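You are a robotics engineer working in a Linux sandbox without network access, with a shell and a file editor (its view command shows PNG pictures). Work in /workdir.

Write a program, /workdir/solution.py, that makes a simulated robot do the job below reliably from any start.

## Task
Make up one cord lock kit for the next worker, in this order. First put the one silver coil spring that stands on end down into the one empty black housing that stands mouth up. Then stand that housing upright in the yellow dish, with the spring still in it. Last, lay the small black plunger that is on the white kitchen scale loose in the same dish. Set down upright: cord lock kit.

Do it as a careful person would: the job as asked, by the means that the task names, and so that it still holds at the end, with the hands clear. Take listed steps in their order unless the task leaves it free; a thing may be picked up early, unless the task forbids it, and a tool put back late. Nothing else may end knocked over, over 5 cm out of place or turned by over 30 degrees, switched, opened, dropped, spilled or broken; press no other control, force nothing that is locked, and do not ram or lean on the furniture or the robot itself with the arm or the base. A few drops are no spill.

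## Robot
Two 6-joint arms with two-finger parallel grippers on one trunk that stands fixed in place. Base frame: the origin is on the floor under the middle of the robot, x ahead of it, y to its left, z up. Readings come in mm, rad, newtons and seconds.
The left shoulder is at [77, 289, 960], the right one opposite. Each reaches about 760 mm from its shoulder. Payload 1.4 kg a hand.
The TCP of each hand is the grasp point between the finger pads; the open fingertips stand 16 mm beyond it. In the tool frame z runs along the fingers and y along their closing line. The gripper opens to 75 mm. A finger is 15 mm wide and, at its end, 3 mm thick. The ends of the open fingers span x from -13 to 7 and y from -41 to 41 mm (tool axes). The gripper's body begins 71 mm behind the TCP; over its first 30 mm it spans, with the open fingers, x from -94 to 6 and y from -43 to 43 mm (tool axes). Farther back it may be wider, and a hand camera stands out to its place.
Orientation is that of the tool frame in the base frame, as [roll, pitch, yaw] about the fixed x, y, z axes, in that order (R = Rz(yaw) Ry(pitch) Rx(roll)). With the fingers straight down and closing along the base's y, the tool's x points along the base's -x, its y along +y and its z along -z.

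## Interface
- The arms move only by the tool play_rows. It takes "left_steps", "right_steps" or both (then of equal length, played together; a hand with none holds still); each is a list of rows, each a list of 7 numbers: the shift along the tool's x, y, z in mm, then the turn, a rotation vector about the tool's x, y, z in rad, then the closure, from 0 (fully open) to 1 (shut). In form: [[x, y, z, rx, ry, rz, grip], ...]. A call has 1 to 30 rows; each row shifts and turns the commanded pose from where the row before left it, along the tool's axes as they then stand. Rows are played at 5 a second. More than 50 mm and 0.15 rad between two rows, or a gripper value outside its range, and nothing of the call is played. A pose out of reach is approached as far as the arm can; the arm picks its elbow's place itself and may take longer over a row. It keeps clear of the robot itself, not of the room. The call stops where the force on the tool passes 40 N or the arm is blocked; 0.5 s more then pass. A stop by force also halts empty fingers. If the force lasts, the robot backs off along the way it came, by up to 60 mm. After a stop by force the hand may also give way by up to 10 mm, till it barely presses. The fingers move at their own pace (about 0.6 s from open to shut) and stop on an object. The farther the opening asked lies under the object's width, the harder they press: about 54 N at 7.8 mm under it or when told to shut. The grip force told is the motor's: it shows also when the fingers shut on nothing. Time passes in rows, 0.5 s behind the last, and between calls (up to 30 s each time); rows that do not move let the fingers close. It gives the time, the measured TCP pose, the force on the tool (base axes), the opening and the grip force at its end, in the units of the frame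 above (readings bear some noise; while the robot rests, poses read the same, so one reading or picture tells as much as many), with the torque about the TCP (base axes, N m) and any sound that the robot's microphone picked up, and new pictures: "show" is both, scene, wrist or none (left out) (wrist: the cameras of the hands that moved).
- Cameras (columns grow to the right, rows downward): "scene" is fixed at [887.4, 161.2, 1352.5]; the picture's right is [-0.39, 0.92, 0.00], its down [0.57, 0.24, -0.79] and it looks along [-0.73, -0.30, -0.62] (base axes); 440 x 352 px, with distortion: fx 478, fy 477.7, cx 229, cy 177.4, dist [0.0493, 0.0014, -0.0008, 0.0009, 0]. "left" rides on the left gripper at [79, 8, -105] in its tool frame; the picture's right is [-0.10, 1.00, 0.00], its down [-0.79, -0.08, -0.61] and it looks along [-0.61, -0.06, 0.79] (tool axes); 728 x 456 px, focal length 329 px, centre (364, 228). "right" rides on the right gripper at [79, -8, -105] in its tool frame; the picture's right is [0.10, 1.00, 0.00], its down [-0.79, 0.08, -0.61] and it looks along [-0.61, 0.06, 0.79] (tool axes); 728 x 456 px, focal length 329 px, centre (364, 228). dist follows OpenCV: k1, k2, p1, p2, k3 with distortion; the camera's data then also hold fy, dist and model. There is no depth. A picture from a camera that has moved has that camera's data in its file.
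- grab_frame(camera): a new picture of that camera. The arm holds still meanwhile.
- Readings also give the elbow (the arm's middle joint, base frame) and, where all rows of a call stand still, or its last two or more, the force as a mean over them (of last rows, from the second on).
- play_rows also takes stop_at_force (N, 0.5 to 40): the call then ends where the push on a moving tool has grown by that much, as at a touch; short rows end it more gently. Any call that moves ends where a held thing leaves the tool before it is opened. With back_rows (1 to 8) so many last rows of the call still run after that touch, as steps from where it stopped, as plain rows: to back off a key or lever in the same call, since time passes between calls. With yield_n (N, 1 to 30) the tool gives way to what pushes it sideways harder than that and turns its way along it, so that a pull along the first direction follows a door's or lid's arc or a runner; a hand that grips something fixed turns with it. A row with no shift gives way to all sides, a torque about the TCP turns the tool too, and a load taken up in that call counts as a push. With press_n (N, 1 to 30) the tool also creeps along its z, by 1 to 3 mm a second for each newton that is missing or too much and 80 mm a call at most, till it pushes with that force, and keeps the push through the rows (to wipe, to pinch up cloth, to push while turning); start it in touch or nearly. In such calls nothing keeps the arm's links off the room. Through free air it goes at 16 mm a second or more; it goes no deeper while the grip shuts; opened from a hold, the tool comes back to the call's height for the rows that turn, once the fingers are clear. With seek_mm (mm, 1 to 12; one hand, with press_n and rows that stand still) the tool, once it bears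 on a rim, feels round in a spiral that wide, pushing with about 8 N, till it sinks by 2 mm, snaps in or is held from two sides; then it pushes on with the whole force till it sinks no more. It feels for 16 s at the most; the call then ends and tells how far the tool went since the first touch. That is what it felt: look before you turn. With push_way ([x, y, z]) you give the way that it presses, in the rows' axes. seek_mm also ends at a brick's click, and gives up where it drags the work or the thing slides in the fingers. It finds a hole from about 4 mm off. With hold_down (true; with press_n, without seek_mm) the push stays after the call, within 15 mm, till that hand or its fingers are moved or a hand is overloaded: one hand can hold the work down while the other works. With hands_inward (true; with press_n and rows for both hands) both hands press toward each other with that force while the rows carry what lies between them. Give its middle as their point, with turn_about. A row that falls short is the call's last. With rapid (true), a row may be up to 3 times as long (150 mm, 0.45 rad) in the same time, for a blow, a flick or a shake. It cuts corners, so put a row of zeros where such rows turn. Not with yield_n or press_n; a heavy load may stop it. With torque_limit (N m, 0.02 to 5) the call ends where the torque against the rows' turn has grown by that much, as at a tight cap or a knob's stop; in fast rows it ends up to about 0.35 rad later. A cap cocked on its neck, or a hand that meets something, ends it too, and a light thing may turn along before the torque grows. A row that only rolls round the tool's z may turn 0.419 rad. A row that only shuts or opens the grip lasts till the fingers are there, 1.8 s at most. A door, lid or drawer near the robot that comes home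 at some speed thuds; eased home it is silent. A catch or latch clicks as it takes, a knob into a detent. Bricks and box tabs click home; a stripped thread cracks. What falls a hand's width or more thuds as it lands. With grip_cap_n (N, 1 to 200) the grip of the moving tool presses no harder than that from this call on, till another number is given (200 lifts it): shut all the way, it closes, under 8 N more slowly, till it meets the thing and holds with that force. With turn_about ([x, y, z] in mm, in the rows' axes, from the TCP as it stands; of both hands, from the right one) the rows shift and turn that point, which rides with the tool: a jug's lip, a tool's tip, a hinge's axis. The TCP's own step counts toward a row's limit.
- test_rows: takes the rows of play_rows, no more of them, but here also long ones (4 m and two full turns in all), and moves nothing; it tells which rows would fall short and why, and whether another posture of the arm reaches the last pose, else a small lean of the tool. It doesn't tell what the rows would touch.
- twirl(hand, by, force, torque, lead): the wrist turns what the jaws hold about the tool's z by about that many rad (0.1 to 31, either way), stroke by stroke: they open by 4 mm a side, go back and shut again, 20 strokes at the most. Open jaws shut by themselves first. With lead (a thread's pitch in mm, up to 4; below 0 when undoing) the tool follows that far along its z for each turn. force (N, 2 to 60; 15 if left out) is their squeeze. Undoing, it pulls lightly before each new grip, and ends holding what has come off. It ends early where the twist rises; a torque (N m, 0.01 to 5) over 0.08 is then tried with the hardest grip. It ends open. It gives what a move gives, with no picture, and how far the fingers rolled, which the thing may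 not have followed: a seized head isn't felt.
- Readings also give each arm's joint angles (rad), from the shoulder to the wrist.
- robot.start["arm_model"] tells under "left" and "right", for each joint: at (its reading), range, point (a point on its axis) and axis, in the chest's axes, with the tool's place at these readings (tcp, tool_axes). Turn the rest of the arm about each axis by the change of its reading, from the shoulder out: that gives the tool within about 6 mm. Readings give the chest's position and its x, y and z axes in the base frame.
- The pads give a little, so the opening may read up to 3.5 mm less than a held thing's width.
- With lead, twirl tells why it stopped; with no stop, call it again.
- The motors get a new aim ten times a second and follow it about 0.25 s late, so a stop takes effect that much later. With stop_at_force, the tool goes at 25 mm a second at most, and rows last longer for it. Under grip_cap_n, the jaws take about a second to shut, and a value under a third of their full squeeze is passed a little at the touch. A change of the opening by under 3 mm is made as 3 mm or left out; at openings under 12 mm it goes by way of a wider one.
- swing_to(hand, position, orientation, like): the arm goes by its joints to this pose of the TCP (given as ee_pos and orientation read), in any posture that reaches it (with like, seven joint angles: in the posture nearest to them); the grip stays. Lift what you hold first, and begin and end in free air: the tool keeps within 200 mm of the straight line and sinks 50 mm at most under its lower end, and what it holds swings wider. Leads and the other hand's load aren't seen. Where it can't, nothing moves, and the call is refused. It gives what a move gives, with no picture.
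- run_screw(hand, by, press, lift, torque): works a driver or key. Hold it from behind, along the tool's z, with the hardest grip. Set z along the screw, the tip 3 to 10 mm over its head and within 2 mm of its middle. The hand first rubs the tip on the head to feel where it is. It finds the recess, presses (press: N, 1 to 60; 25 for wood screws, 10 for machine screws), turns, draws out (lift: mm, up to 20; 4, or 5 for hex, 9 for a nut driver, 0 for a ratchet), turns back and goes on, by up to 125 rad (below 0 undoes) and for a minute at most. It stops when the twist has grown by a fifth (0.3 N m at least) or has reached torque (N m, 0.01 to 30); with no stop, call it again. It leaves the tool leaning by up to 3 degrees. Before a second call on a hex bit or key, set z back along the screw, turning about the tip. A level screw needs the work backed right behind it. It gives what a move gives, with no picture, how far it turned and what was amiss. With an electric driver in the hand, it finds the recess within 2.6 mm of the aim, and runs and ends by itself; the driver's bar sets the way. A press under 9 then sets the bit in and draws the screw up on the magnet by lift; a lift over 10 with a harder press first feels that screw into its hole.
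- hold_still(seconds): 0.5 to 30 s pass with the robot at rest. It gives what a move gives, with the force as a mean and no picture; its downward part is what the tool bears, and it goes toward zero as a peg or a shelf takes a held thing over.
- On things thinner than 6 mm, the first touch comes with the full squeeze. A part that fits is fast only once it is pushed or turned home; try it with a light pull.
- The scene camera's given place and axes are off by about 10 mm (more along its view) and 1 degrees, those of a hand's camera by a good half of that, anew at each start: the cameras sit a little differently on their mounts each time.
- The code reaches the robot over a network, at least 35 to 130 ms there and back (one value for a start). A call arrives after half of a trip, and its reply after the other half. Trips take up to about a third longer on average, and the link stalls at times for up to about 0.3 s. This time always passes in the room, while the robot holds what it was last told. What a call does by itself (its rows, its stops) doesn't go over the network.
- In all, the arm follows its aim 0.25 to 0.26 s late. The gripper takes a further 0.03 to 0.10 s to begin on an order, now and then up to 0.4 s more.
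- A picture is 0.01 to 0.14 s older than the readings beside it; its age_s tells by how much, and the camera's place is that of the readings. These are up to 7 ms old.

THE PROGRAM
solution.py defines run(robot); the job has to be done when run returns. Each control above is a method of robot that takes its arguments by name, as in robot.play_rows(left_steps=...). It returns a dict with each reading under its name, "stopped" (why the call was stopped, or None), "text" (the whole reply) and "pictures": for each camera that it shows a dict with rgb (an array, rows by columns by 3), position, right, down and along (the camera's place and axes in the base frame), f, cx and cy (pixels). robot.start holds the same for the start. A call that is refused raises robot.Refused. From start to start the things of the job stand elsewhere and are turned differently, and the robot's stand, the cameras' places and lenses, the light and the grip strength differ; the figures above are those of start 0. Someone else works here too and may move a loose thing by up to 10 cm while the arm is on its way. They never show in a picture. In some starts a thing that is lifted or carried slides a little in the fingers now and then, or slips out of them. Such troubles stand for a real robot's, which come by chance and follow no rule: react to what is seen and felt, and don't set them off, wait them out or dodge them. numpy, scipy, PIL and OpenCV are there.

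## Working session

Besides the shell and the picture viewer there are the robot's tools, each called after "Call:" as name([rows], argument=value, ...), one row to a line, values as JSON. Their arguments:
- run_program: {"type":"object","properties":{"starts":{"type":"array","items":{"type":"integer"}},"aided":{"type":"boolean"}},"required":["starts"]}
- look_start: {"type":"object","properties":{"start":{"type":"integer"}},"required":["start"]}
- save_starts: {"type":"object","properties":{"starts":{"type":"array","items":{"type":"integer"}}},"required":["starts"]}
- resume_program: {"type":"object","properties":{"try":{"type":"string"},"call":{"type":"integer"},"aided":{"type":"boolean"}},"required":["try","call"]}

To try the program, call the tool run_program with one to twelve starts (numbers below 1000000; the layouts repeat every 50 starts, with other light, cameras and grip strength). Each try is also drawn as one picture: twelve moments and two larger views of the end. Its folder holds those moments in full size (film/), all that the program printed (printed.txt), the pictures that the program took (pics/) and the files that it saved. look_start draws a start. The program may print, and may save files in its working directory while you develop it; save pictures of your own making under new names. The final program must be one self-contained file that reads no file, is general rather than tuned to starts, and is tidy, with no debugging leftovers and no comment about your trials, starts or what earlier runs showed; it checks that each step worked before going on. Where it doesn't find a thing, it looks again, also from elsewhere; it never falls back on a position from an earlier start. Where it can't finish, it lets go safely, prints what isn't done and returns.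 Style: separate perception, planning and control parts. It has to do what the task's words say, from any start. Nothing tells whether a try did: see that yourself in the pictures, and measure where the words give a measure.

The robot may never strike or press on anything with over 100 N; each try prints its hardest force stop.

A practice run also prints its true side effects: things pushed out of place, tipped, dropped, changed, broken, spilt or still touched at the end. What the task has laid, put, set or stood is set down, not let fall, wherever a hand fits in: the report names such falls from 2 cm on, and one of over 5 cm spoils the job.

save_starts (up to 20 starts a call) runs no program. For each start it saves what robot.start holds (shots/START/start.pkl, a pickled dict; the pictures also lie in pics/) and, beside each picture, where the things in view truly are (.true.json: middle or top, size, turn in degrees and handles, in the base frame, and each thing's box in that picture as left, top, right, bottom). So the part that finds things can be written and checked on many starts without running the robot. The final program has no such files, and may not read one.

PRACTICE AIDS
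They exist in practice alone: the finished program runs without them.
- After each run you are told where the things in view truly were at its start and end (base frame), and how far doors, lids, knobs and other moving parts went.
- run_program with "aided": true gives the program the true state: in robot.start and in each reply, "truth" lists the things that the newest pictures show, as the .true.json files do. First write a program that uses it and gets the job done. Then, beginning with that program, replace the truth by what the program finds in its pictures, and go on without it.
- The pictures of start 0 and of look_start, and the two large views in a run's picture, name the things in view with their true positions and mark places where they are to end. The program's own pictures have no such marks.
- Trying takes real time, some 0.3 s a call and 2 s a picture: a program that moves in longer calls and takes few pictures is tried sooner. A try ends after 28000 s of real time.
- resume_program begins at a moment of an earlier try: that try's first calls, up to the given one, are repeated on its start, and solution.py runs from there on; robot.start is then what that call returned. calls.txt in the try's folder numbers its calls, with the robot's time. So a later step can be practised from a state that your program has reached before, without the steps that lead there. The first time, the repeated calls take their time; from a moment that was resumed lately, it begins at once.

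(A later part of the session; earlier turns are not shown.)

```bash
cd /workdir && cat src/c_world.py src/d_plan.py
```

```text
# ---------------------------------------------------------------- perception: calibration

class Thing:
    """A thing for as long as it stays in one place; level is its foot's height over the table."""

    def __init__(self, name, place, yaw, level):
        self.name, self.pose, self.level = name, np.array([place[0], place[1], yaw]), level
        self.seen = 0


class World:
    """Fits the arms' errors and the things' places to all pictures together.

    An arm's errors are its joints' offsets, their sag under load, the shift and turn of the
    camera on its mount and how far bright things bleed in its pictures. Each picture also
    has the play that the joints had at that moment.
    """

    OFFSET, SAG, SHIFT, SPIN, BLEED = slice(0, 6), slice(6, 12), slice(12, 15), slice(15, 18), 18
    ARM_SPREAD = np.r_[[0.03] * 6, [1e-6, 0.002, 0.004, 0.02, 0.02, 1e-6], [5.0] * 3, [0.008] * 3, 0.5]
    PLAY_SPREAD = np.array([0.0025, 0.001, 0.001, 0.0015, 0.002, 0.002])
    TABLE, TABLE_SPREAD = 750.0, 3.0
    PIXEL_SPREAD = {"scale": 0.25, "dish": 1.0, "spring": 0.35, "housing": 0.2, "plunger": 0.5}

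    def __init__(self, start):
        self.kinematics = {hand: Kinematics(start, hand) for hand in HANDS}
        self.errors = {hand: np.zeros(19) for hand in HANDS}
        self.mounts = {}
        for hand, kinematics in self.kinematics.items():
            p, R = kinematics.forward(kinematics.at)
            camera = View(start["pictures"][hand]).camera
            self.mounts[hand] = R.T @ (camera.p - p), R.T @ camera.R
        self.table = self.TABLE
        self.views, self.things = [], {}

    def view(self, hand, reply, play=0.0):
        """The view that a reply holds, placed by the calibration so far."""
        view, kinematics = HandView(reply["pictures"][hand], hand, reply[hand + "_width"]), self.kinematics[hand]
        R = view.camera.R @ self.mounts[hand][1].T
        read = np.array(reply[hand + "_joint angles"])[Kinematics.JOINTS]
        view.joints = kinematics.inverse(view.camera.p - R @ self.mounts[hand][0], R, read, -0.1, -0.1)[0]
        view.torque, view.play = kinematics.gravity(view.joints), np.zeros(6) + play
        self.place_view(view)
        view.mask_gripper(5 if any(v.finger_edges for v in self.views if v.hand == hand) else 20)
        return view

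    def joint_errors(self, hand, torque):
        return self.errors[hand][self.OFFSET] + self.errors[hand][self.SAG] * torque

    def place_view(self, view):
        errors, (shift, axes) = self.errors[view.hand], self.mounts[view.hand]
        q = view.joints + self.joint_errors(view.hand, view.torque) + view.play
        p, R, joint_axes, joint_points = self.kinematics[view.hand].chain(q)
        shift, axes = shift + errors[self.SHIFT], turn(errors[self.SPIN]) @ axes
        view.tool = p, R
        view.tool_camera = Camera(shift, axes, view.f, view.centre)
        view.camera = Camera(p + R @ shift, R @ axes, view.f, view.centre)
        return joint_axes, joint_points

    def place(self, thing):
        return np.r_[thing.pose[:2], self.table + thing.level]

    def support(self, place):
        """The name of what a small thing at a place rests on, and that one's height over the table."""
        dish, scale = self.things.get("dish"), self.things.get("scale")
        if dish and np.linalg.norm(place[:2] - dish.pose[:2]) < DISH_RADIUS - 12:
            return "dish", DISH_FLOOR
        if scale and (np.abs((place[:2] - scale.pose[:2]) @ turn(scale.pose[2] * UP)[:2, :2]) < np.array(SCALE_SIZE) / 2).all():
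            return "scale", SCALE_TOP
        return "table", 0.0

    def dark_things(self):
        """Places of what could be taken for the plunger: the housing, and the key in any corner of the scale."""
        scale = self.things["scale"]
        places = list(self.place(scale) + plate(*2 * np.array(SCALE_KEY), SCALE_TOP)[::6] @ turn(scale.pose[2] * UP).T)
        if "housing" in self.things:
            places += [self.place(self.things["housing"]) + z * UP for z in (4, 12, 20)]
        return places

    def expect(self, name, place, yaw=0.0):
        """Take a thing to be at a place where it has not been seen yet."""
        self.things[name] = Thing(name, place, yaw, 0.0 if name in ("scale", "dish") else self.support(place)[1])

    def note(self, view, name, edges, tolerance):
        """Take in a sighting. One farther than tolerance from the last place starts a new place."""
        thing = self.things.get(name)
        if (thing is None or not thing.seen or np.linalg.norm(edges.place[:2] - thing.pose[:2]) > tolerance
                or name not in ("spring", "dish") and abs(wrap(edges.yaw - thing.pose[2], np.pi)) > 0.25):
            self.expect(name, edges.place, edges.yaw)
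            thing = self.things[name]
        if name in ("spring", "dish"):
            edges.points = edges.points @ turn(edges.yaw * UP).T
            thing.pose[2] = 0.0
        elif abs(wrap(edges.yaw - thing.pose[2])) > np.pi / 2:
            edges.points = edges.points * [-1, -1, 1]
        thing.seen += 1
        view.sightings.append((thing, edges))

    def equations(self, view, columns, size):
        """The view's weighted pixel errors, and their slopes by the unknowns and by its play."""
        joint_axes, joint_points = self.place_view(view)
        arm, bleed = columns[view.hand], self.errors[view.hand][self.BLEED]
        errors, slopes = [], []
        for thing, edges in [(None, edges) for edges in view.finger_edges] + view.sightings:
            J = np.zeros((len(edges.points), size + 6))
            own = J[:, arm:arm + 19]
            if thing is None:
                camera, R, X, spread = view.tool_camera, np.eye(3), edges.points, 0.15
            else:
                camera, R, spread = view.camera, view.tool[1], self.PIXEL_SPREAD[thing.name] * edges.roughness
                arms = edges.points @ turn(thing.pose[2] * UP).T
                X = self.place(thing) + arms
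            error = ((camera.project(X) - edges.seen) * edges.normals).sum(1)
            slope = camera.slope(X, edges.normals)
            own[:, self.SHIFT] = -slope @ R
            own[:, self.SPIN] = -np.cross(X - camera.p, slope) @ R
            if thing is not None:
                by_joint = -np.einsum("njk,nk->nj", np.cross(joint_axes, X[:, None] - joint_points), slope)
                own[:, self.OFFSET], own[:, self.SAG], J[:, size:] = by_joint, by_joint * view.torque, by_joint
                J[:, 0] = slope[:, 2]
                J[:, columns[thing]:columns[thing] + 2] = slope[:, :2]
                if thing.name not in ("spring", "dish"):
                    J[:, columns[thing] + 2] = np.cross(arms, slope)[:, 2]
            if thing is None or thing.name == "scale":
                own[:, self.BLEED] = -1 if thing is None else 1
                error = error + bleed * own[:, self.BLEED]
            elif thing.name != "dish":
                error, J = error - error.mean(), J - J.mean(0)
            weight = 1 / (spread * np.sqrt(len(error) / 4)) / np.sqrt(1 + np.mean(error ** 2) / (4 * spread + 1) ** 2)
            errors.append(error * weight)
            slopes.append(J * weight)
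        return np.concatenate(errors), np.vstack(slopes)

    def adjust(self, view, rounds=3):
        """Add a view and fit everything anew."""
        if view.sightings or view.finger_edges:
            self.views.append(view)
        for earlier in self.views[:-1]:
            earlier.rgb = earlier.grey = earlier.clear = None
        things = list({thing: None for v in self.views for thing, _ in v.sightings})
        columns = {hand: 1 + 19 * k for k, hand in enumerate(HANDS)}
        columns.update({thing: 39 + 3 * k for k, thing in enumerate(things)})
        size = 39 + 3 * len(things)
        firmness = 1 / np.r_[self.TABLE_SPREAD, self.ARM_SPREAD, self.ARM_SPREAD, [1e3, 1e3, 3] * len(things)] ** 2
        for _ in range(rounds):
            now = np.r_[self.table - self.TABLE, *self.errors.values(), np.zeros(size - 39)]
            H, g, plays = np.diag(firmness), firmness * now, []
            for v in self.views:
                error, J = self.equations(v, columns, size)
                shared, own = J[:, :size], J[:, size:]
                inverse = np.linalg.inv(own.T @ own + np.diag(self.PLAY_SPREAD ** -2))
                link, pull = shared.T @ own, own.T @ error + v.play / self.PLAY_SPREAD ** 2
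                H += shared.T @ shared - link @ inverse @ link.T
                g += shared.T @ error - link @ inverse @ pull
                plays.append((inverse, link, pull))
            step = -np.linalg.solve(H, g)
            self.table += step[0]
            for hand in HANDS:
                self.errors[hand] += step[columns[hand]:columns[hand] + 19]
            for thing in things:
                thing.pose += step[columns[thing]:columns[thing] + 3]
            for v, (inverse, link, pull) in zip(self.views, plays):
                v.play -= inverse @ (pull + link.T @ step)
        self.place_view(view)


# ---------------------------------------------------------------- planning

class Trouble(Exception):
    """A step that could not be done."""


CAMERA = np.array([79.0, 0.0, -105.0])
CARRY_HEIGHT, OVER_RIM, OVER_ALL = 45.0, 54.0, 215.0
UPRIGHT_REACH, LONGEST_PULL = 450.0, 41.0
PITCHES = np.radians(np.arange(0, 49, 3))
WIDTHS = {"spring": 5.0, "housing": 11.0, "plunger": 10.0}
SPRING_WAYS = [(swing, 18.0) for swing in np.radians([0, 25, -25, 50, -50, 75, -75, 100, -100])]
HOUSING_WAYS = [(0.0, 25.0)]
PLUNGER_WAYS = [(0.0, 23.0)], [(0.96, 31.0), (-0.96, 31.0), (np.pi / 2, 33.0)]


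def box(x, y, z):
    return np.array(np.meshgrid(x, y, z)).reshape(3, -1).T


def hand_points(opening):
    """Points on the fingers, the gripper's body and the camera, in the tool frame."""
    depths = np.array([16, 11, 6, 1, -4, -12, -20, -32, -45, -68])
    thick = np.interp(-depths, [-16, 4, 45, 68], [3, 6.5, 27, 31])
    back = np.interp(-depths, [-16, 4, 68], [-5, -23, -70])
    one = np.vstack([np.c_[6 + (back - 6) * k, thick * j, depths] for k, j in ((0, 0), (0, 1), (0.5, 0.8), (1, 0), (1, 0.5))])
    return np.vstack([finger(one, -1, opening), finger(one, 1, opening),
                      box([6, -44, -94], [-43, 0, 43], [-71, -101]), CAMERA + box([-12, 12], [-22, 0, 22], [-14, 8])])


def clearance(world, points, names):
    """How near the points come to these things, in mm."""
    nearest = 100.0
    for thing in (world.things[name] for name in names if name in world.things):
        x, y, z = ((points - world.place(thing)) @ turn(thing.pose[2] * UP)).T
        if thing.name == "dish":
            radius = np.hypot(x, y)
            inner = ((z - DISH_FLOOR) * 23 - (radius - 32) * 30) / np.hypot(23, 30)
            gap = np.where((radius < 55) & (z < DISH_RIM), inner,
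                           np.hypot(np.maximum(np.abs(radius - 57.5) - 2.5, 0), np.maximum(z - DISH_RIM, 0)))
        else:
            half, top = {"scale": (np.array(SCALE_SIZE) / 2, SCALE_TOP), "spring": ((3, 3), SPRING_LENGTH),
                         "housing": ((9.5, 6), HOUSING_TOP), "plunger": ((10, 6), PLUNGER_HEIGHT)}[thing.name]
            gap = np.linalg.norm(np.maximum([np.abs(x) - half[0], np.abs(y) - half[1], z - top], 0), axis=0)
        nearest = min(nearest, gap.min())
    return nearest


class Grasp:
    """A hand's hold on a thing: a point of the tool lies at some height over the thing's foot."""

    def __init__(self, hand, name, yaw, pitch, opening):
        self.hand, self.name, self.yaw, self.pitch, self.opening = hand, name, yaw, pitch, opening
        lean = np.sin(pitch)
        self.point, self.height = {
            "spring": (np.array([0.5 + 5 * lean, 0.0, TIP]), 10.5 + (5.5 - 5 * lean) * lean),
            "housing": (np.array([0.0, 0.0, 9.0]), 16.0),
            "plunger": (np.array([0.5 + 4 * lean, 0.0, 13.5]), 0.6 + 2.5 * np.cos(pitch) + (5.5 - 4 * lean) * lean),
        }[name]

    def pose(self, foot, yaw=None):
        R = tool_axes(self.yaw if yaw is None else yaw, self.pitch)
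        return foot + self.height * UP - R @ self.point, R

    def room(self, world, foot, yaw=None, names=None, opening=None):
        """The hand's clearance from the other things with the held one's foot at a place."""
        p, R = self.pose(foot, yaw)
        names = names or set(world.things) - {self.name, world.support(foot)[0]}
        return clearance(world, p + hand_points(opening or self.opening) @ R.T, names)

    def reaches(self, world, foot, yaw=None):
        p, R = self.pose(foot, yaw)
        lift = max(world.table + CARRY_HEIGHT + 5 - foot[2], 30)
        bend = np.interp(self.pitch, PITCHES[[-5, -1]], [0.6, 0.35])
        return all(world.kinematics[self.hand].posture(p + z * UP, R, bend=bend) is not None for z in (0.0, lift))


def facing(yaw, bearing):
    """The two headings along an axis, the one nearer to the bearing first."""
    near = bearing + wrap(yaw - bearing, np.pi)
    return near, near - np.sign(near - bearing) * np.pi


def nearest_hands(world, *places):
    return sorted(HANDS, key=lambda hand: max(world.kinematics[hand].distance(p) for p in places))


def look_pose(world, hand, target, distance, swing=0.0, pitch=0.0, roll=0.0, lead=0.0, least_height=50.0):
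    """A pose from which the camera sees target about that far beyond the fingertips.

    With lead (rad) the target shows that far clear of the fingers.
    """
    kinematics = world.kinematics[hand]
    camera = world.mounts[hand][0] + world.errors[hand][World.SHIFT]
    sight = turn([0, lead, 0]) @ unit(np.array([6.0, 0, TIP]) - camera)
    for more in np.radians(np.arange(0, 61, 4)):
        for farther in (0, 40, 80):
            for yaw in kinematics.bearing(target) + swing * np.array([1, 0.5]):
                R = tool_axes(yaw, pitch + more) @ turn([roll, 0, 0])
                p = target - R @ (camera + sight * (141 + distance + farther))
                low = (p + hand_points(75) @ R.T)[:, 2].min()
                if pitch + more < 0.8 and low > world.table + least_height and kinematics.posture(p, R) is not None:
                    return p, R
    return None


def holds(world, hands, name, ways, least_room=3.0):
    """The holds on a thing that are in reach and clear of the others, the steepest first.

    Each way is a turn from the thing's own axis and the opening that it needs.
    """
    thing = world.things[name]
    foot = world.place(thing)
    for pitch in PITCHES:
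        for hand in hands:
            bearing = world.kinematics[hand].bearing(foot)
            for swing, opening in ways:
                for yaw in [bearing + swing] if name == "spring" else facing(thing.pose[2] + swing, bearing):
                    grasp = Grasp(hand, name, yaw, pitch, opening)
                    room = min(grasp.room(world, foot, opening=width) for width in (opening, WIDTHS[name]))
                    if abs(yaw - bearing) < 1.9 and room > least_room and grasp.reaches(world, foot):
                        yield grasp


def off_line(world, hand):
    """By how much the housing's long side is turned from the line to that hand's shoulder."""
    housing = world.things["housing"]
    return wrap(housing.pose[2] - world.kinematics[hand].bearing(housing.pose), np.pi)


def work_spots(world, hand):
    """Places round the housing, nearest first, where that hand has room to work with its fingers straight down."""
    spots = world.place(world.things["housing"]) + np.vstack([ring(radius, 0, 24) for radius in range(30, 181, 15)])
    return [spot for spot in spots if spot[0] > 300 and 300 < world.kinematics[hand].distance(spot) < UPRIGHT_REACH - 20
            and clearance(world, spot[None], ["spring", "scale", "dish"]) > 45]


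def plan_turn(world, hand, spot):
    """A hold with which the housing can be stood on a spot in line with that hand's arm, and the heading there."""
    for holder in sorted(HANDS, key=lambda other: other != hand):
        for grasp in holds(world, [holder], "housing", HOUSING_WAYS):
            yaw = facing(world.kinematics[hand].bearing(spot), world.kinematics[holder].bearing(spot))[0]
            if all(grasp.room(world, spot, y) > 2 and grasp.reaches(world, spot, y) for y in np.linspace(yaw, grasp.yaw, 4)):
                return grasp, yaw
    return None


def plan_spring(world, hand):
    """A hold on the spring that also reaches the housing's mouth."""
    mouth = world.place(world.things["housing"]) + HOUSING_TOP * UP
    for least_room in (6.0, 1.5):
        for grasp in holds(world, [hand], "spring", SPRING_WAYS, least_room):
            if grasp.reaches(world, mouth - 10 * UP, world.kinematics[hand].bearing(mouth)):
                return grasp
    return None


def dish_floor(world):
    return world.place(world.things["dish"]) + DISH_FLOOR * UP


def housing_spot(world, grasp):
    """Where in the dish the housing is stood, to one side, and the hand's heading there."""
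    bearing = world.kinematics[grasp.hand].bearing(dish_floor(world))
    return dish_floor(world) + turn(bearing * UP) @ [-4 - 14 * np.sin(grasp.pitch), -14.0, 0], bearing


def serves_dish(world, hand, pitch):
    grasp = Grasp(hand, "housing", 0.0, pitch, 0.0)
    return grasp.reaches(world, *housing_spot(world, grasp))


def plan_housing(world, hands):
    """A hold on the housing with which it can be stood in the dish."""
    return next((grasp for grasp in holds(world, hands, "housing", HOUSING_WAYS)
                 if grasp.reaches(world, *housing_spot(world, grasp))), None)


def plunger_spot(world, grasp):
    """The place in the dish and the heading at which a held plunger is laid farthest from all, or None."""
    floor = dish_floor(world)
    bearing, options = world.kinematics[grasp.hand].bearing(floor), []
    if not grasp.reaches(world, floor - 22 * heading(bearing), bearing):
        return None
    opening = grasp.opening - 6
    for lift in (1.0, 8.0):
        for spot in floor + np.vstack([ring(radius, lift, count) for radius, count in ((22, 24), (18, 16), (14, 8))]):
            for yaw in bearing + np.radians([0, 20, -20]):
                room = min(grasp.room(world, spot, yaw, ["housing"], opening) - 3,
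                           grasp.room(world, spot + 3 * UP, yaw, ["dish", "scale"], opening) + 2,
                           clearance(world, spot + ring(10.0, 3, 12), ["housing"]) - 3)
                options.append((room - abs(yaw - bearing), spot, yaw))
        for room, spot, yaw in sorted(options, key=lambda option: -option[0]):
            if room > 2 and grasp.reaches(world, spot, yaw):
                return spot, yaw
    return None


def plan_plunger(world):
    """A hold on the plunger with which it can be laid in the dish: across its width where that can be."""
    hands = nearest_hands(world, dish_floor(world))
    return next((grasp for ways in PLUNGER_WAYS for grasp in holds(world, hands, "plunger", ways)
                 if plunger_spot(world, grasp)), None)


def plan_pull(world, longest):
    """A hand, its pose astride the dish's near rim, and a short pull that brings the dish nearer."""
    dish = world.place(world.things["dish"])
    body = dish + np.vstack([SHAPES["dish"], ring(54.0, SCALE_TOP)])
    others, options = set(world.things) - {"dish"}, []
    for hand in HANDS:
        kinematics = world.kinematics[hand]
        bearing = kinematics.bearing(dish)
        toward_scale = np.sign(np.cross(heading(bearing), world.place(world.things["scale"]) - dish)[2])
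        for pitch in PITCHES:
            R = tool_axes(bearing, pitch) @ turn([0, 0, -toward_scale * np.pi / 2])
            p = dish + DISH_RIM * UP - (DISH_RADIUS - 2) * heading(bearing) - 6 * R[:, 2]
            if kinematics.posture(p, R) is None or clearance(world, p + hand_points(30) @ R.T, others) < 4:
                continue
            for way in bearing + np.radians(np.arange(120, 241, 15)):
                for length in longest * np.array([1, 0.75, 0.5]):
                    if min(clearance(world, body + k * length * heading(way), others) for k in (0.5, 1)) > 5:
                        options.append((kinematics.distance(dish + length * heading(way)), hand, p, R, length * heading(way)))
            break
    return min(options, key=lambda option: option[0])[1:] if options else None
```

```bash
cd /workdir && cat src/e_arm.py dev_tail.py lg.sh vw.py replay.py
```

```text
# ---------------------------------------------------------------- control: one arm

EMPTY = 3.0


class Arm:
    """Moves a hand to true poses, making up for the calibrated errors and the joints' friction."""

    FRICTION = np.array([0.003, 0.012, 0.007, 0.005, 0.005, 0.005])
    FINEST = np.array([0.0015, 0.0008, 0.001, 0.002, 0.004, 0.004])
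    SHAKE = np.outer(np.linspace(1.5, 0.3, 24) * np.cos(np.arange(24) * 2 * np.pi / 3),
                     [0.005, 0.016, -0.016, 0.013, 0.007, 0.007])
    ALL, IN_PLANE, LAST = np.array([[1, 1, 1, 1, 1, 1], [0, 1, 1, 1, 0, 0], [0, 0, 0, 0, 0, 1]], bool)

    def __init__(self, robot, hand, world):
        self.robot, self.hand, self.world = robot, hand, world
        self.kinematics = world.kinematics[hand]
        self.bias, self.play, self.droop = np.zeros((3, 6))
        self.read(robot.start)
        self.start_afresh()
        self.closure, self.held = 0.0, None

    def start_afresh(self):
        """Take the arm to be commanded to where it is."""
        self.aim, self.way, self.settled = self.joints.copy(), np.zeros(6), np.zeros(6)
        self.command = self.kinematics.forward(self.aim)

    def read(self, reply):
        self.reply, self.opening = reply, reply[self.hand + "_width"]
        R = Rotation.from_euler("xyz", reply[self.hand + "_orientation"]).as_matrix()
        near = np.array(reply[self.hand + "_joint angles"])[Kinematics.JOINTS]
        p = np.array(reply[self.hand + "_ee_pos"], float)
        self.joints = self.kinematics.inverse(p, R, near, -0.1, -0.1)[0] + self.bias

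    def error(self, joints):
        return self.world.joint_errors(self.hand, self.kinematics.gravity(joints)) + self.play

    def pose(self):
        return self.kinematics.forward(self.joints + self.error(self.joints))

    def foot(self):
        """Where the held thing's foot is."""
        p, R = self.pose()
        return p + R @ self.held.foot

    def look(self):
        self.reply = {**self.reply, **self.robot.grab_frame(camera=self.hand)}
        view = self.world.view(self.hand, self.reply, self.play)
        self.bias = self.bias + 0.5 * (view.joints - self.joints)
        self.joints, self.play = view.joints, view.play
        return view

    def move(self, p, R, pace=35.0, settle=False, joints=ALL, tolerance=5.0):
        """Go straight to a pose with these joints, by pace mm a row; with settle, precisely."""
        start, axes = self.pose()
        spin = rotvec(axes.T @ R)
        count = int(np.ceil(max(np.linalg.norm(p - start) / pace, np.linalg.norm(spin) / 0.11, 1)))
        if np.linalg.norm(p - start) > 60:
            self.play = np.zeros(6)
        q, path = self.joints, []
        for share in np.arange(1, count + 1) / count:
            true, miss = self.kinematics.inverse(start + share * (p - start), axes @ turn(share * spin),
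                                                 q + self.error(q), 0.08, 0.2)
            q = true - self.error(true)
            path.append(q)
        if miss > tolerance:
            raise Trouble(f"the {self.hand} hand can't reach {np.round(p)}")
        (self.settle if settle else self.follow)(path, joints)
        dbg("  mv", self.hand[0], len(path), settle, "lag", (self.aim - self.joints) * 1e3, "miss", (self.pose()[0] - p) @ turn(self.kinematics.bearing(p) * UP))  #DBG

    def shift(self, by, pace=35.0, **options):
        p, R = self.pose()
        self.move(p + by, R, pace, **options)

    def carry(self, place, R, pace, settle=False):
        """Take the held thing's foot to a place."""
        self.move(place - R @ self.held.foot, R, pace, settle)

    def sidestep(self, by):
        """Move the fingertips along their closing line with the last joint alone, which is the finest."""
        lever = self.kinematics.jacobian(self.joints)[:3, 5] @ self.kinematics.forward(self.joints)[1][:, 1]
        self.settle([self.joints + self.LAST * by / lever], self.LAST)

    def follow(self, path, joints):
        """Play a path of joint readings. Each joint's aim leads it by its friction."""
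        before, way, last, aims = self.joints, self.way, self.joints, []
        short = np.abs(path[-1] - before).max() < 0.2
        for q in path:
            moves = np.abs(q - last) > self.FINEST
            way, last = np.where(moves, np.sign(q - last), way), np.where(moves, q, last)
            aims.append(last + np.where(short & (way == self.way), self.aim - before, self.droop + way * self.FRICTION))
        self.send(np.where(joints, aims, self.aim))
        self.way = np.where(joints, way, self.way)

    def settle(self, path, joints):
        """Play a path with a dying tremor, which leaves the joints in the middle of their friction's dead band."""
        aims = np.vstack([path, path[-1] + self.SHAKE, path[-1]]) + self.droop
        self.send(np.where(joints, aims, self.aim))
        self.way, self.settled = np.where(joints, 0.0, self.way), self.settled + joints
        self.droop = self.droop + joints * (self.aim - self.joints - self.droop) / np.minimum(self.settled + 0.5, 5)

    def send(self, aims, **options):
        rows = []
        for aim in aims:
            shift, spin = self.step_to(aim)
            parts = 1 + int(max(np.linalg.norm(shift) / 46, np.linalg.norm(spin) / 0.14))
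            rows += [self.row_to(q) for q in np.linspace(self.aim, aim, parts + 1)[1:]]
            self.aim = aim
        rows.append([0.0] * 6 + [self.closure])
        for first in range(0, len(rows), 30):
            self.read(self.robot.play_rows(**{self.hand + "_steps": rows[first:first + 30]}, **options))
            if self.reply["stopped"] or "out of reach" in self.reply["text"]:
                self.start_afresh()
                raise Trouble(f"the {self.hand} arm was stopped: {self.reply['stopped'] or 'out of reach'}")
        if self.held and self.opening < EMPTY:
            raise Trouble(f"the {self.held.name} is not in the hand")

    def step_to(self, q):
        (p, R), (to, axes) = self.command, self.kinematics.forward(q)
        return R.T @ (to - p), rotvec(R.T @ axes)

    def row_to(self, q):
        """The next row, in round figures that the robot follows exactly."""
        (p, R), (shift, spin) = self.command, self.step_to(q)
        shift, spin = np.round(shift, 1), np.radians(np.round(np.degrees(spin), 2))
        self.command = p + R @ shift, R @ turn(spin)
        return [*map(float, shift), *map(float, spin), self.closure]

    def spread(self, opening):
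        """Set empty fingers to an opening with the next move."""
        if not self.held:
            self.closure = 1 - opening / 75

    def open(self, opening):
        self.held = None
        self.spread(opening)
        self.send([self.aim])

    def grip(self, force):
        self.closure = 1.0
        self.send([self.aim] * 2, grip_cap_n=force)

    def rise(self, height):
        """Go straight up till the fingertips are that high over the table."""
        p, R = self.pose()
        missing = self.world.table + height - (p + TIP * R[:, 2])[2]
        if missing > 6:
            self.shift(missing * UP, 20, tolerance=np.inf)

    def travel(self, p, R, height=58.0):
        """Go to a pose, passing at least that high over the table."""
        self.rise(height)
        lack = self.world.table + height - (p + TIP * R[:, 2])[2]
        if lack > 6:
            self.move(p + lack * UP, R, tolerance=np.inf)
        self.move(p, R)

    def park(self):
        side = np.sign(self.kinematics.shoulder[1])
        self.travel(np.r_[self.kinematics.shoulder[:2] + [220, side * 90], self.world.table + 240], tool_axes(side * 0.3), 100)


import pickle, traceback
np.set_printoptions(suppress=True, linewidth=250, precision=1, floatmode="fixed", legacy="1.25")
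_LINES, _REC = [], []
def dbg(*a):
    _LINES.append("[%d] " % len(_REC) + " ".join("%.2f" % x if isinstance(x, float) else str(x) for x in a))
def tru(arm):
    T = {t["name"]: t for t in arm.reply.get("truth", [])}
    out = []
    for n, k in (("yellow dish", "D"), ("coil spring", "S"), ("cord lock housing with spring", "H"), ("cord lock plunger", "P")):
        if n in T: out.append("%s%s y%s t%s" % (k, np.array(T[n].get("centre", T[n].get("top"))), T[n].get("yaw"), T[n].get("tilt")))
    if out: dbg("    truth", *out)
class _Rec:
    def __init__(s, robot):
        s.robot, s.start, s.Refused = robot, robot.start, robot.Refused
    def __getattr__(s, name):
        def call(**kw):
            r = getattr(s.robot, name)(**kw)
            c = dict(r); c["pictures"] = {k: dict(p, rgb=cv2.imencode(".png", p["rgb"])[1]) for k, p in (r.get("pictures") or {}).items()}
            _REC.append((name, kw, c))
            return r
        return call
_main = run
def run(robot):
    try:
        _main(_Rec(robot))
    except Exception:
        print(traceback.format_exc()[-900:])
    open("dbg.txt", "w").write("\n".join(_LINES) + "\n")
    pickle.dump((robot.start, _REC), open("rec.pkl", "wb"))
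#!/bin/bash
# lg.sh run from to [pattern-to-drop]
awk -v a=$2 -v b=$3 '{n=substr($1,2,length($1)-2)+0; if(n>=a&&n<=b)print}' runs/$1/dbg.txt | grep -vE "${4:-  mv |cal }" | sed -E 's/ +/ /g; s/\.0([] ])/\1/g; s/ D\[[^]]*\] y[^ ]* t[^ ]*//; s/ P\[[^]]*\] y[^ ]* t90//' | cut -c1-170
# usage: vw.py run calls... : crops around the fingertips
import sys
from replay import *
run=sys.argv[1]; calls=[int(a) for a in sys.argv[2:] if a.isdigit()]
opt=dict(a.split('=') for a in sys.argv[2:] if '=' in a)
w=int(opt.get('w',50));k=int(opt.get('k',3));n=int(opt.get('n',4));gam=float(opt.get('g',.6))
ims=[]
for i,h,r in views(run):
    if i in calls or (i+1 in calls and 0):
        p=r['pictures'][h]; rgb=p['rgb']
        cx,cy=int(opt.get('x',364)),int(opt.get('y',205))
        a=cv2.copyMakeBorder(rgb,400,400,400,400,0)[cy-w+400:cy+w+400,cx-w+400:cx+w+400]
        im=cv2.resize((255*(a[:,:,::-1]/255.)**gam).astype(np.uint8),None,fx=k,fy=k,interpolation=cv2.INTER_CUBIC)
        cv2.putText(im,str(i),(2,14),0,.5,(0,255,255),1); ims.append(im)
while len(ims)%n: ims.append(0*ims[0])
cv2.imwrite('m.png',np.vstack([np.hstack(ims[i:i+n]) for i in range(0,len(ims),n)]))
import pickle,sys,cv2,numpy as np,subprocess
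def load(run):
    S,R=pickle.load(open(run+'/rec.pkl','rb'))
    return S,R
def unpack(c):
    c=dict(c);c['pictures']={k:dict(p,rgb=cv2.imdecode(p['rgb'],1)) for k,p in c['pictures'].items()};return c
class End(BaseException): pass
class Fake:
    Refused=ValueError
    def __init__(s,run,stop=None): s.start,s.R=load(run);s.i=0;s.stop=stop
    def __getattr__(s,name):
        def call(**kw):
            if s.i>=len(s.R) or s.R[s.i][0]!=name or (s.stop and s.i>=s.stop): raise End()
            s.i+=1;return unpack(s.R[s.i-1][2])
        return call
def replay(run,stop=None,src='/workdir/solution.py'):
    """returns (globals, job) after playing the recorded replies"""
    G={};exec(compile(open(src).read(),'solution.py','exec'),G)
    jobs=[];J=G['Job'];init=J.__init__
    def ini(s,*a): jobs.append(s);init(s,*a)
    J.__init__=ini
    try: G['_main'](G['_Rec'](Fake(run,stop)))
    except End: pass
    return G,jobs[0]
def views(run):
    """(call number, hand, merged reply) of each picture"""
    S,R=load(run);last=S
    for i,(n,kw,c) in enumerate(R):
        if n=='grab_frame': yield i+1,kw['camera'],{**last,**unpack(c)}
        else: last=c
```

```bash
cd /workdir && cat src/f_job.py
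```

```text
# ---------------------------------------------------------------- control: looking

class Lookout:
    """Moves the hands' cameras about to calibrate them and to find things."""

    CALIBRATION_VIEWS = ((190, 0, 12, 0), (150, -45, 0, 0), (110, -45, 20, 10), (100, 0, 5, -12), (150, 45, 0, 0),
                         (110, 40, 20, 0), (150, 0, 30, 12), (120, -20, 8, 0), (120, 20, 15, -8), (170, -30, 5, 8))
    SWEEP = ((380, 170), (560, 170), (520, -20), (380, 350))
    AROUND = np.array([(0, 0), (-70, 60), (-70, -60), (70, 0)])

    def __init__(self, robot):
        self.robot, self.world = robot, World(robot.start)
        self.arms = {hand: Arm(robot, hand, self.world) for hand in HANDS}
        self.first_views = [View(robot.start["pictures"]["scene"])] + [self.world.view(hand, robot.start) for hand in HANDS]
        self.active, self.calibrated = None, set()

    def place(self, name):
        return self.world.place(self.world.things[name])

    def activate(self, hand):
        """That arm, with the other one out of its way."""
        for other in HANDS:
            if other != hand and self.active in (None, other):
                self.arms[other].park()
        self.active = hand
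        return self.arms[hand]

    def use(self, hand):
        if hand not in self.calibrated:
            self.calibrate(hand)
        return self.activate(hand)

    def overviews(self, hands, near=None):
        """Sets of wide views from high up: of the surroundings of a place, or else of the whole table."""
        if near is None:
            yield self.first_views
        for hand in hands:
            side = 1 if hand == "left" else -1
            for x, y in np.array(self.SWEEP) * [1, side] if near is None else near[:2] + self.AROUND:
                pose = look_pose(self.world, hand, np.array([x, y, self.world.table]), 240, lead=0.3, least_height=OVER_ALL)
                if pose is not None:
                    self.activate(hand).travel(*pose, OVER_ALL)
                    yield [self.arms[hand].look()]
        if self.active and not self.arms[self.active].held:
            self.arms[self.active].park()
        yield [View(self.robot.grab_frame(camera="scene")["pictures"]["scene"])]

    def calibrate(self, hand):
        """Look at the scale from several poses, with the fingers standing out against it."""
        world = self.world
        if "scale" in world.things and self.calibrate_over_scale(self.activate(hand)):
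            return
        for views in self.overviews(HANDS):
            for pose in (locate_scale(view, world.table) for view in views):
                if pose is not None:
                    world.expect("scale", pose, pose[2])
                    if self.calibrate_over_scale(self.activate(hand)):
                        return
        raise Trouble("the scale was not found")

    def calibrate_over_scale(self, arm):
        world, good, fingers = self.world, 0, [0, 0]
        for k, (distance, *angles) in enumerate(self.CALIBRATION_VIEWS):
            pose = look_pose(world, arm.hand, self.place("scale") + SCALE_TOP * UP, distance, *np.radians(angles), -0.06)
            if pose is None:
                continue
            arm.spread((50, 34, 60)[k % 3])
            arm.travel(*pose, 100)
            view = arm.look()
            view.finger_edges = find_fingers(view, 12 if min(fingers) else 40)
            for edges in view.finger_edges:
                fingers[int(edges.points[0, 1] > 0)] += 1
            edges = find_scale(view, world.table, world.things["scale"].pose)
            if edges is not None:
                world.note(view, "scale", edges, 20 if good > 1 else 80)
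                good += 1
            world.adjust(view, 4)
            dbg("cal", arm.hand, k, good, fingers, world.things["scale"].pose, world.table)  #DBG
            if good >= 7 and min(fingers) >= 3 or k >= 3 and not good:
                break
        if good >= 3 and min(fingers) >= 1:
            self.calibrated.add(arm.hand)
        return arm.hand in self.calibrated

    def sight(self, arm, name, within=130.0):
        """Take a picture and find a thing within some mm of where it was; tells whether it was found."""
        world, view = self.world, arm.look()
        place = self.place(name)
        if name == "dish":
            edges = find_dish(view, world.table, place)
        elif name == "plunger":
            scale = world.support(place)[0] == "scale" and find_scale(view, world.table, world.things["scale"].pose)
            if scale:
                world.note(view, "scale", scale, 15)
            edges = find_plunger(view, place, within, world.dark_things())
        else:
            thing, flat = world.things[name], unit(view.camera.p - place - HOUSING_TOP * UP)[2] < 0.42
            edges = track_housing(view, place, thing.pose[2]) if name == "housing" and thing.seen and flat else None
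            edges = edges or find_upright(view, name, place, within)
        if edges is not None:
            dbg("see", name, edges.place - place, round(np.degrees(edges.yaw)), getattr(view, "dbg", 0), *(["glint", float(glint_in_mouth(view, edges.place, edges.yaw))] if name == "housing" else []))  #DBG
            world.note(view, name, edges, 15 if name == "dish" else 8)
        else: dbg("see", name, "NOT FOUND", getattr(view, "dbg", 0))  #DBG
        world.adjust(view)
        self.view = view
        return edges is not None

    def inspect(self, arm, name, within=130.0):
        """Look at a thing from afar and then from near; tells whether it is there."""
        arm.spread(40)
        views = [(110, 0), (90, 0.4), (90, -0.4)] if name == "dish" else [(100, 0), (45, 0.7), (45, -0.7), (45, 0)]
        found = 0
        for k, (distance, swing) in enumerate(views):
            if k == 0 and self.world.things[name].seen and name != "dish":
                distance = 60
            pose = look_pose(self.world, arm.hand, self.place(name) + 20 * UP, distance, swing, lead=0.15)
            if pose is None:
                continue
            arm.travel(*pose)
            found += self.sight(arm, name, within)
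            if found >= 2 and self.world.things[name].seen >= (2 if name == "dish" else 3) or k == 1 and not found:
                break
        return min(found, self.world.things[name].seen) >= 2

    def spring_inside(self, arm):
        """Look steeply into the housing along its long side, from where its cord hole doesn't glint."""
        for distance, swing in ((45, 0.0), (80, 0.3), (80, -0.3)):
            swing += off_line(self.world, arm.hand)
            pose = look_pose(self.world, arm.hand, self.place("housing") + 20 * UP, distance, swing, lead=0.3)
            if pose is None:
                continue
            arm.travel(*pose)
            if self.sight(arm, "housing"):
                place, yaw = self.place("housing"), self.world.things["housing"].pose[2]
                along = abs(unit((self.view.camera.p - place) * [1, 1, 0]) @ heading(yaw)) > 0.75
                if along and glint_in_mouth(self.view, place, yaw) > 1.45:
                    return True
        return False

    def free_spot(self, hand):
        """The nearest place for the housing that a picture shows to be bare, or None."""
        arm, spots = self.use(hand), work_spots(self.world, hand)
        while spots:
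            pose = look_pose(self.world, hand, spots[0], 110, lead=0.3)
            if pose is not None:
                arm.travel(*pose)
                view = arm.look()
                for spot in spots:
                    if is_bare(view, spot):
                        return spot
            spots = [spot for spot in spots if np.linalg.norm(spot - spots[0]) > 70]
        return None

    def leads(self, name, views):
        """Places where these views may show a thing, likeliest first."""
        table = self.world.table
        if name == "dish":
            return [edges.place for edges in (find_dish(view, table) for view in views) if edges is not None]
        found = [spot for view in views for spot in spots(view, table, name == "spring")]
        return [place for _, place in sorted(found, key=lambda spot: -spot[0])
                if place[0] > 200 and self.world.support(place)[0] != "scale"]

    def locate(self, name, hand=None):
        """Find a thing from near: where it was last, else by following the leads in wider views."""
        world, tried = self.world, []
        last = self.place(name) if name in world.things else None
        if last is not None and self.inspect(self.use(hand or self.hand_for(last)), name):
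            return
        for views in self.overviews([hand] if hand else HANDS if last is None else [self.active], last):
            for place in self.leads(name, views)[:4]:
                chosen = hand or self.hand_for(place)
                if (world.kinematics[chosen].distance(place) > (800 if name == "dish" else 660)
                        or any(np.linalg.norm(place - p) < 25 for p in tried)
                        or last is not None and np.linalg.norm(place - last) > 200):
                    continue
                tried.append(place)
                arm = self.use(chosen)
                world.expect(name, place)
                if self.inspect(arm, name, 70):
                    return
        world.things.pop(name, None)
        raise Trouble(f"the {name} was not found")

    def hand_for(self, place):
        if self.active and self.world.kinematics[self.active].distance(place) < 600:
            return self.active
        return nearest_hands(self.world, place)[0]


# ---------------------------------------------------------------- control: the job

class Held:
    """A thing between the fingers: its foot's place and its axes in the tool frame, and where it was taken."""

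    def __init__(self, name, place, yaw, p, R):
        self.name, self.origin = name, (place, R)
        self.foot, self.axes = R.T @ (place - p) * [1, 0, 1], R.T @ turn(yaw * UP)
        self.slid = 0.0


class Job(Lookout):
    GRIP_FORCE = {"spring": 9, "housing": 14, "plunger": 12}
    LEAST_WIDTH = {"spring": 3.5, "housing": 7.5, "plunger": 6.0}

    def __init__(self, robot):
        super().__init__(robot)
        self.inserted = self.loaded = False
        self.pull_left = LONGEST_PULL

    def take(self, grasp):
        """Close in on a thing from above, looking as the hand comes down, and grip it."""
        world, name, arm = self.world, grasp.name, self.use(grasp.hand)
        thing, unseen = world.things[name], 0
        arm.spread(grasp.opening)
        p, R = grasp.pose(self.place(name))
        arm.travel(p + 40 * UP, R)
        for height in (22, 9, 0, None, None, None):
            unseen = 0 if self.sight(arm, name) else unseen + 1
            if world.things[name] is not thing or unseen > 1 and height is not None:
                raise Trouble(f"the {name} is no longer where it was")
            p, R = grasp.pose(self.place(name))
            p = p + (2.0 * UP if name == "plunger" else 0)
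            miss = p - arm.pose()[0]
            if height is None: dbg("take", name, "miss", miss @ turn(grasp.yaw * UP))  #DBG
            if height is None and (np.abs(miss @ turn(grasp.yaw * UP)) < [1.5, 0.8, 1.5]).all():
                break
            arm.move(p + (height or 0) * UP, R, 4, settle=True)
        if name == "plunger":
            arm.shift((miss[2] - 2.5) * UP, 1, settle=True, joints=arm.IN_PLANE)
            self.sight(arm, name)
            dbg("take", name, "miss", grasp.pose(self.place(name))[0] - arm.pose()[0])  #DBG
        held = Held(name, self.place(name), thing.pose[2], *arm.pose())
        arm.grip(self.GRIP_FORCE[name])
        dbg("gripped", name, arm.opening, arm.reply[arm.hand + "_finger_force"], held.foot)  #DBG
        if arm.opening < self.LEAST_WIDTH[name]:
            arm.open(grasp.opening)
            raise Trouble(f"the grip missed the {name}")
        arm.held = held
        del world.things[name]
        return arm

    def lift(self, arm):
        arm.shift((self.world.table + CARRY_HEIGHT - arm.foot()[2]) * UP, 10, tolerance=15)
        arm.look(); tru(arm)  #DBG

    def set_down(self, arm, place, R, opening, feel=True):
        """Lower the held thing to a place and on till it bears, let go and draw the hand up."""
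        arm.carry(place + 8 * UP, R, 6, settle=True)
        arm.carry(place, R, 4)
        for depth in (3, 6, 9) if feel else ():
            dbg("set", arm.foot() - place)  #DBG
            if (arm.foot() - place)[2] > 6.5 - depth:
                break
            arm.shift(-3 * UP)
        held, foot, axes = arm.held, arm.foot(), arm.pose()[1] @ arm.held.axes
        dbg("set", foot - place); arm.look(); tru(arm)  #DBG
        arm.open(opening)
        arm.look(); tru(arm)  #DBG
        self.world.expect(held.name, foot, np.arctan2(axes[1, 0], axes[0, 0]))
        arm.shift(30 * UP, 8)

    def line_up_housing(self, hand, spot=None):
        """Stand the housing on a spot, or where it is, with its long side pointing along that hand's arm."""
        plan = plan_turn(self.world, hand, self.place("housing") if spot is None else spot)
        if plan is None:
            raise Trouble("the housing is out of reach")
        grasp, yaw = plan
        dbg("TURN", grasp.hand, np.degrees([grasp.pitch, yaw - grasp.yaw]), spot)  #DBG
        if grasp.hand != self.active:
            self.locate("housing", grasp.hand)
        arm, R = self.take(grasp), tool_axes(yaw, grasp.pitch)
        if spot is None:
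            spot = np.r_[arm.foot()[:2], self.world.table]
            arm.shift(9 * UP, 5)
            arm.carry(spot + 9 * UP, R, 8)
        else:
            self.lift(arm)
            arm.carry(spot + CARRY_HEIGHT * UP, R, 22)
        self.set_down(arm, spot, R, 22)
        self.locate("housing", hand)

    def spring_into_housing(self):
        world = self.world
        self.locate("spring")
        hand = nearest_hands(world, self.place("spring"), self.place("housing"))[0]
        if hand != self.active:
            self.locate("spring", hand)
            self.locate("housing", hand)
        awkward = world.kinematics[hand].distance(self.place("housing")) > UPRIGHT_REACH or not plan_spring(world, hand)
        spot = self.free_spot(hand) if awkward else None
        if spot is not None or abs(off_line(world, hand)) > 0.2:
            self.line_up_housing(hand, spot)
        grasp = plan_spring(world, hand)
        if grasp is None:
            raise Trouble("the spring is out of reach")
        dbg("SPRING", grasp.hand, np.degrees([grasp.pitch, off_line(world, hand)]))  #DBG
        arm = self.take(grasp)
        self.lift(arm)
        for _ in range(5):
            if self.insert(arm, self.over_housing(arm, grasp)):
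                self.inserted = True
                return
        raise Trouble("the spring did not go into the housing")

    def over_housing(self, arm, grasp):
        """Carry the held spring to over the housing, wherever that now is; gives the hand's axes."""
        world = self.world
        for _ in range(3):
            housing = world.things["housing"]
            R = tool_axes(facing(housing.pose[2], arm.kinematics.bearing(housing.pose))[0], grasp.pitch)
            arm.carry(np.r_[housing.pose[:2], world.table + CARRY_HEIGHT], R, 22)
            if not self.sight(arm, "housing"):
                self.locate("housing", arm.hand)
            elif world.things["housing"] is housing:
                return R
        raise Trouble("the housing doesn't stay in view")

    def insert(self, arm, R):
        """Lower the held spring into the mouth and let go of it there; tells whether it went in."""
        housing = self.world.things["housing"]
        seen = housing.seen
        for hover in (12, 6, 6, 6, 6, 6):
            arm.carry(self.place("housing") + (HOUSING_TOP + hover) * UP, R, 4, settle=True)
            along, across, height = self.aim_spring(arm)
            if height < 9 and abs(along) < 1.0 and abs(across) < 1.2:
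                break
        for _ in range(3):
            if abs(across) > 0.2:
                arm.sidestep(across)
                along, across, height = self.aim_spring(arm)
        for _ in range(3 if housing.seen > seen and abs(along) < 1.8 else 0):
            arm.shift(-(height + 5) * UP, 2.0, joints=arm.IN_PLANE)
            along, across, height = self.aim_spring(arm)
            if height < -3.2 or abs(along) > 2.3:
                break
        for depth in (6.5, 6.5, 4.5) if height < -3.2 else ():
            arm.shift(-along * heading(arm.kinematics.bearing(arm.foot())) - (height + 8) * UP, 2.0,
                      settle=True, joints=arm.IN_PLANE)
            along, across, height = self.aim_spring(arm)
            if height < -depth and abs(along) < 1.8:
                arm.open(15)
                arm.look(); tru(arm)  #DBG
                arm.shift(30 * UP, 8)
                return True
        arm.shift((12 - height) * UP, 3)
        return False

    def aim_spring(self, arm):
        """The mouth's offset from under the spring, along and across, and the spring's height over it."""
        world, view, held = self.world, arm.look(), arm.held
        if (arm.foot() - self.place("housing"))[2] > HOUSING_TOP + 3:
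            slide = spring_slide(view, held.foot, held.axes)
            dbg("  slide", slide)  #DBG
            if slide is not None and abs(slide) > 2.8:
                slide = np.clip(slide, -held.slid, 7 - held.slid)
                held.foot, held.slid = held.foot - slide * held.axes[:, 2], held.slid + slide
        mask = np.zeros(view.grey.shape, np.uint8)
        fill_hull(mask, view.tool_camera.project(held.foot + SHAPES["spring"] @ held.axes.T))
        clear = view.clear * (1 - cv2.dilate(mask, disc(3)))
        edges = trace_mouth(view, self.place("housing"), world.things["housing"].pose[2], clear)
        dbg("  mouth", None if edges is None else (edges.place - self.place("housing"), len(edges.points)))  #DBG
        if edges is not None:
            world.note(view, "housing", edges, 8)
        world.adjust(view)
        R = arm.pose()[1]
        miss = self.place("housing") + HOUSING_TOP * UP - arm.foot()
        dbg("aim", np.array([miss @ unit(R[:, 0] * [1, 1, 0]), miss @ unit(R[:, 1] * [1, 1, 0]), -miss[2]])); tru(arm)  #DBG
        return miss @ unit(R[:, 0] * [1, 1, 0]), miss @ unit(R[:, 1] * [1, 1, 0]), -miss[2]

    def draw_dish_nearer(self, hand, p, R, pull):
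        """Take the dish by its near rim and slide it a little toward the robot."""
        dbg("PULL", hand, pull)  #DBG
        arm, dish = self.use(hand), self.world.things["dish"]
        rim = p - self.place("dish")
        arm.spread(32)
        arm.travel(p - 45 * R[:, 2], R)
        for back in (30, 0):
            if not self.sight(arm, "dish") or self.world.things["dish"] is not dish:
                raise Trouble("the dish is no longer where it was")
            arm.move(self.place("dish") + rim - back * R[:, 2], R, 8, settle=True)
        arm.look(); tru(arm)  #DBG
        arm.open(9)
        arm.look(); tru(arm); dbg(arm.opening)  #DBG
        arm.shift(pull, 5)
        arm.look(); tru(arm)  #DBG
        arm.open(32)
        arm.shift(-30 * R[:, 2], 8)
        before = self.place("dish")
        self.world.expect("dish", before + pull)
        self.locate("dish", hand)
        self.pull_left -= np.linalg.norm(self.place("dish") - before)
        tru(arm); dbg("left", self.pull_left)  #DBG

    def over_dish(self, arm, grasp, spot_for):
        """Carry the held thing to over its spot in the dish; gives that spot and the hand's axes."""
        checked = None
        for _ in range(4):
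            dish, found = self.world.things["dish"], spot_for(self.world, grasp)
            if found is None:
                break
            spot, R = found[0], tool_axes(found[1], grasp.pitch)
            arm.carry(np.r_[spot[:2], self.world.table + OVER_RIM], R, 22)
            tru(arm)  #DBG
            before = self.place("dish")
            if not self.sight(arm, "dish") and dish is not checked:
                self.locate("dish", arm.hand)
                checked = self.world.things["dish"]
            elif self.world.things["dish"] is dish:
                return spot + self.place("dish") - before, R
        raise Trouble("no spot in the dish is in reach")

    def housing_into_dish(self):
        world = self.world
        self.locate("dish")
        hands = nearest_hands(world, self.place("dish"))
        if not serves_dish(world, hands[0], PITCHES[-2]):
            plan = plan_pull(world, self.pull_left) if self.pull_left > 10 else None
            if plan is not None:
                return self.draw_dish_nearer(*plan)
            if not serves_dish(world, hands[0], PITCHES[-1]):
                raise Trouble("the dish is out of reach")
        grasp = plan_housing(world, hands)
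        if grasp is None:
            return self.line_up_housing(hands[0])
        dbg("HOUSING", grasp.hand, np.degrees([grasp.pitch, off_line(world, grasp.hand)]))  #DBG
        if grasp.hand != self.active:
            self.locate("dish", grasp.hand)
        self.locate("housing", grasp.hand)
        grasp = plan_housing(world, [grasp.hand]) or grasp
        arm = self.take(grasp)
        self.lift(arm)
        self.set_down(arm, *self.over_dish(arm, grasp, housing_spot), 21)

    def plunger_into_dish(self):
        grasp = plan_plunger(self.world)
        if grasp is None:
            raise Trouble("no hand reaches both the plunger and the dish")
        dbg("PLUNGER", grasp.hand, np.degrees(grasp.pitch), grasp.opening)  #DBG
        if grasp.hand != self.active:
            self.locate("plunger", grasp.hand)
        arm = self.take(grasp)
        self.lift(arm)
        self.set_down(arm, *self.over_dish(arm, grasp, plunger_spot), arm.opening + 7, False)

    def in_dish(self, name):
        return self.world.support(self.place(name))[0] == "dish"

    def next_step(self):
        """Look at how the work stands; gives the step to do, or None if all is done."""
        self.locate("housing")
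        if self.inserted and not self.loaded:
            self.inserted = self.loaded = self.spring_inside(self.arms[self.active])
        if not self.loaded:
            return self.spring_into_housing
        if not self.in_dish("housing"):
            return self.housing_into_dish
        if "plunger" not in self.world.things:
            self.world.expect("plunger", self.place("scale"))
        self.locate("plunger")
        return None if self.in_dish("plunger") else self.plunger_into_dish

    def recover(self):
        """Stand whatever the hand still holds back where it was taken, and draw the hand up."""
        arm = self.arms[self.active]
        if arm.held and arm.opening < EMPTY:
            self.world.expect(arm.held.name, arm.foot())
            arm.open(20)
        if arm.held:
            place, R = arm.held.origin
            arm.shift(max(self.world.table + OVER_RIM - arm.foot()[2], 0) * UP, 10, tolerance=np.inf)
            arm.carry(np.r_[place[:2], self.world.table + OVER_RIM], R, 22)
            self.set_down(arm, place, R, arm.opening + 10)
        arm.rise(60)

    def work(self):
        """Do step after step, and try again after a trouble; gives what is left undone, or None."""
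        troubles = []
        for _ in range(16):
            try:
                if self.active:
                    self.recover()
                if len(troubles) >= 6:
                    break
                step = self.next_step()
                if step is None:
                    return None
                step()
            except (Trouble, self.robot.Refused) as trouble:
                troubles.append(str(trouble))
                dbg("TROUBLE", trouble); print(len(_REC), trouble)  #DBG
                self.arms[self.active].look(); tru(self.arms[self.active])  #DBG
                if "not found" in str(trouble): break  #DBG
        return troubles[-1] if troubles else "the steps did not hold"


def run(robot):
    job = Job(robot)
    trouble = job.work()
    if trouble:
        print("Not done:", trouble)
    job.arms[job.active].park()
```

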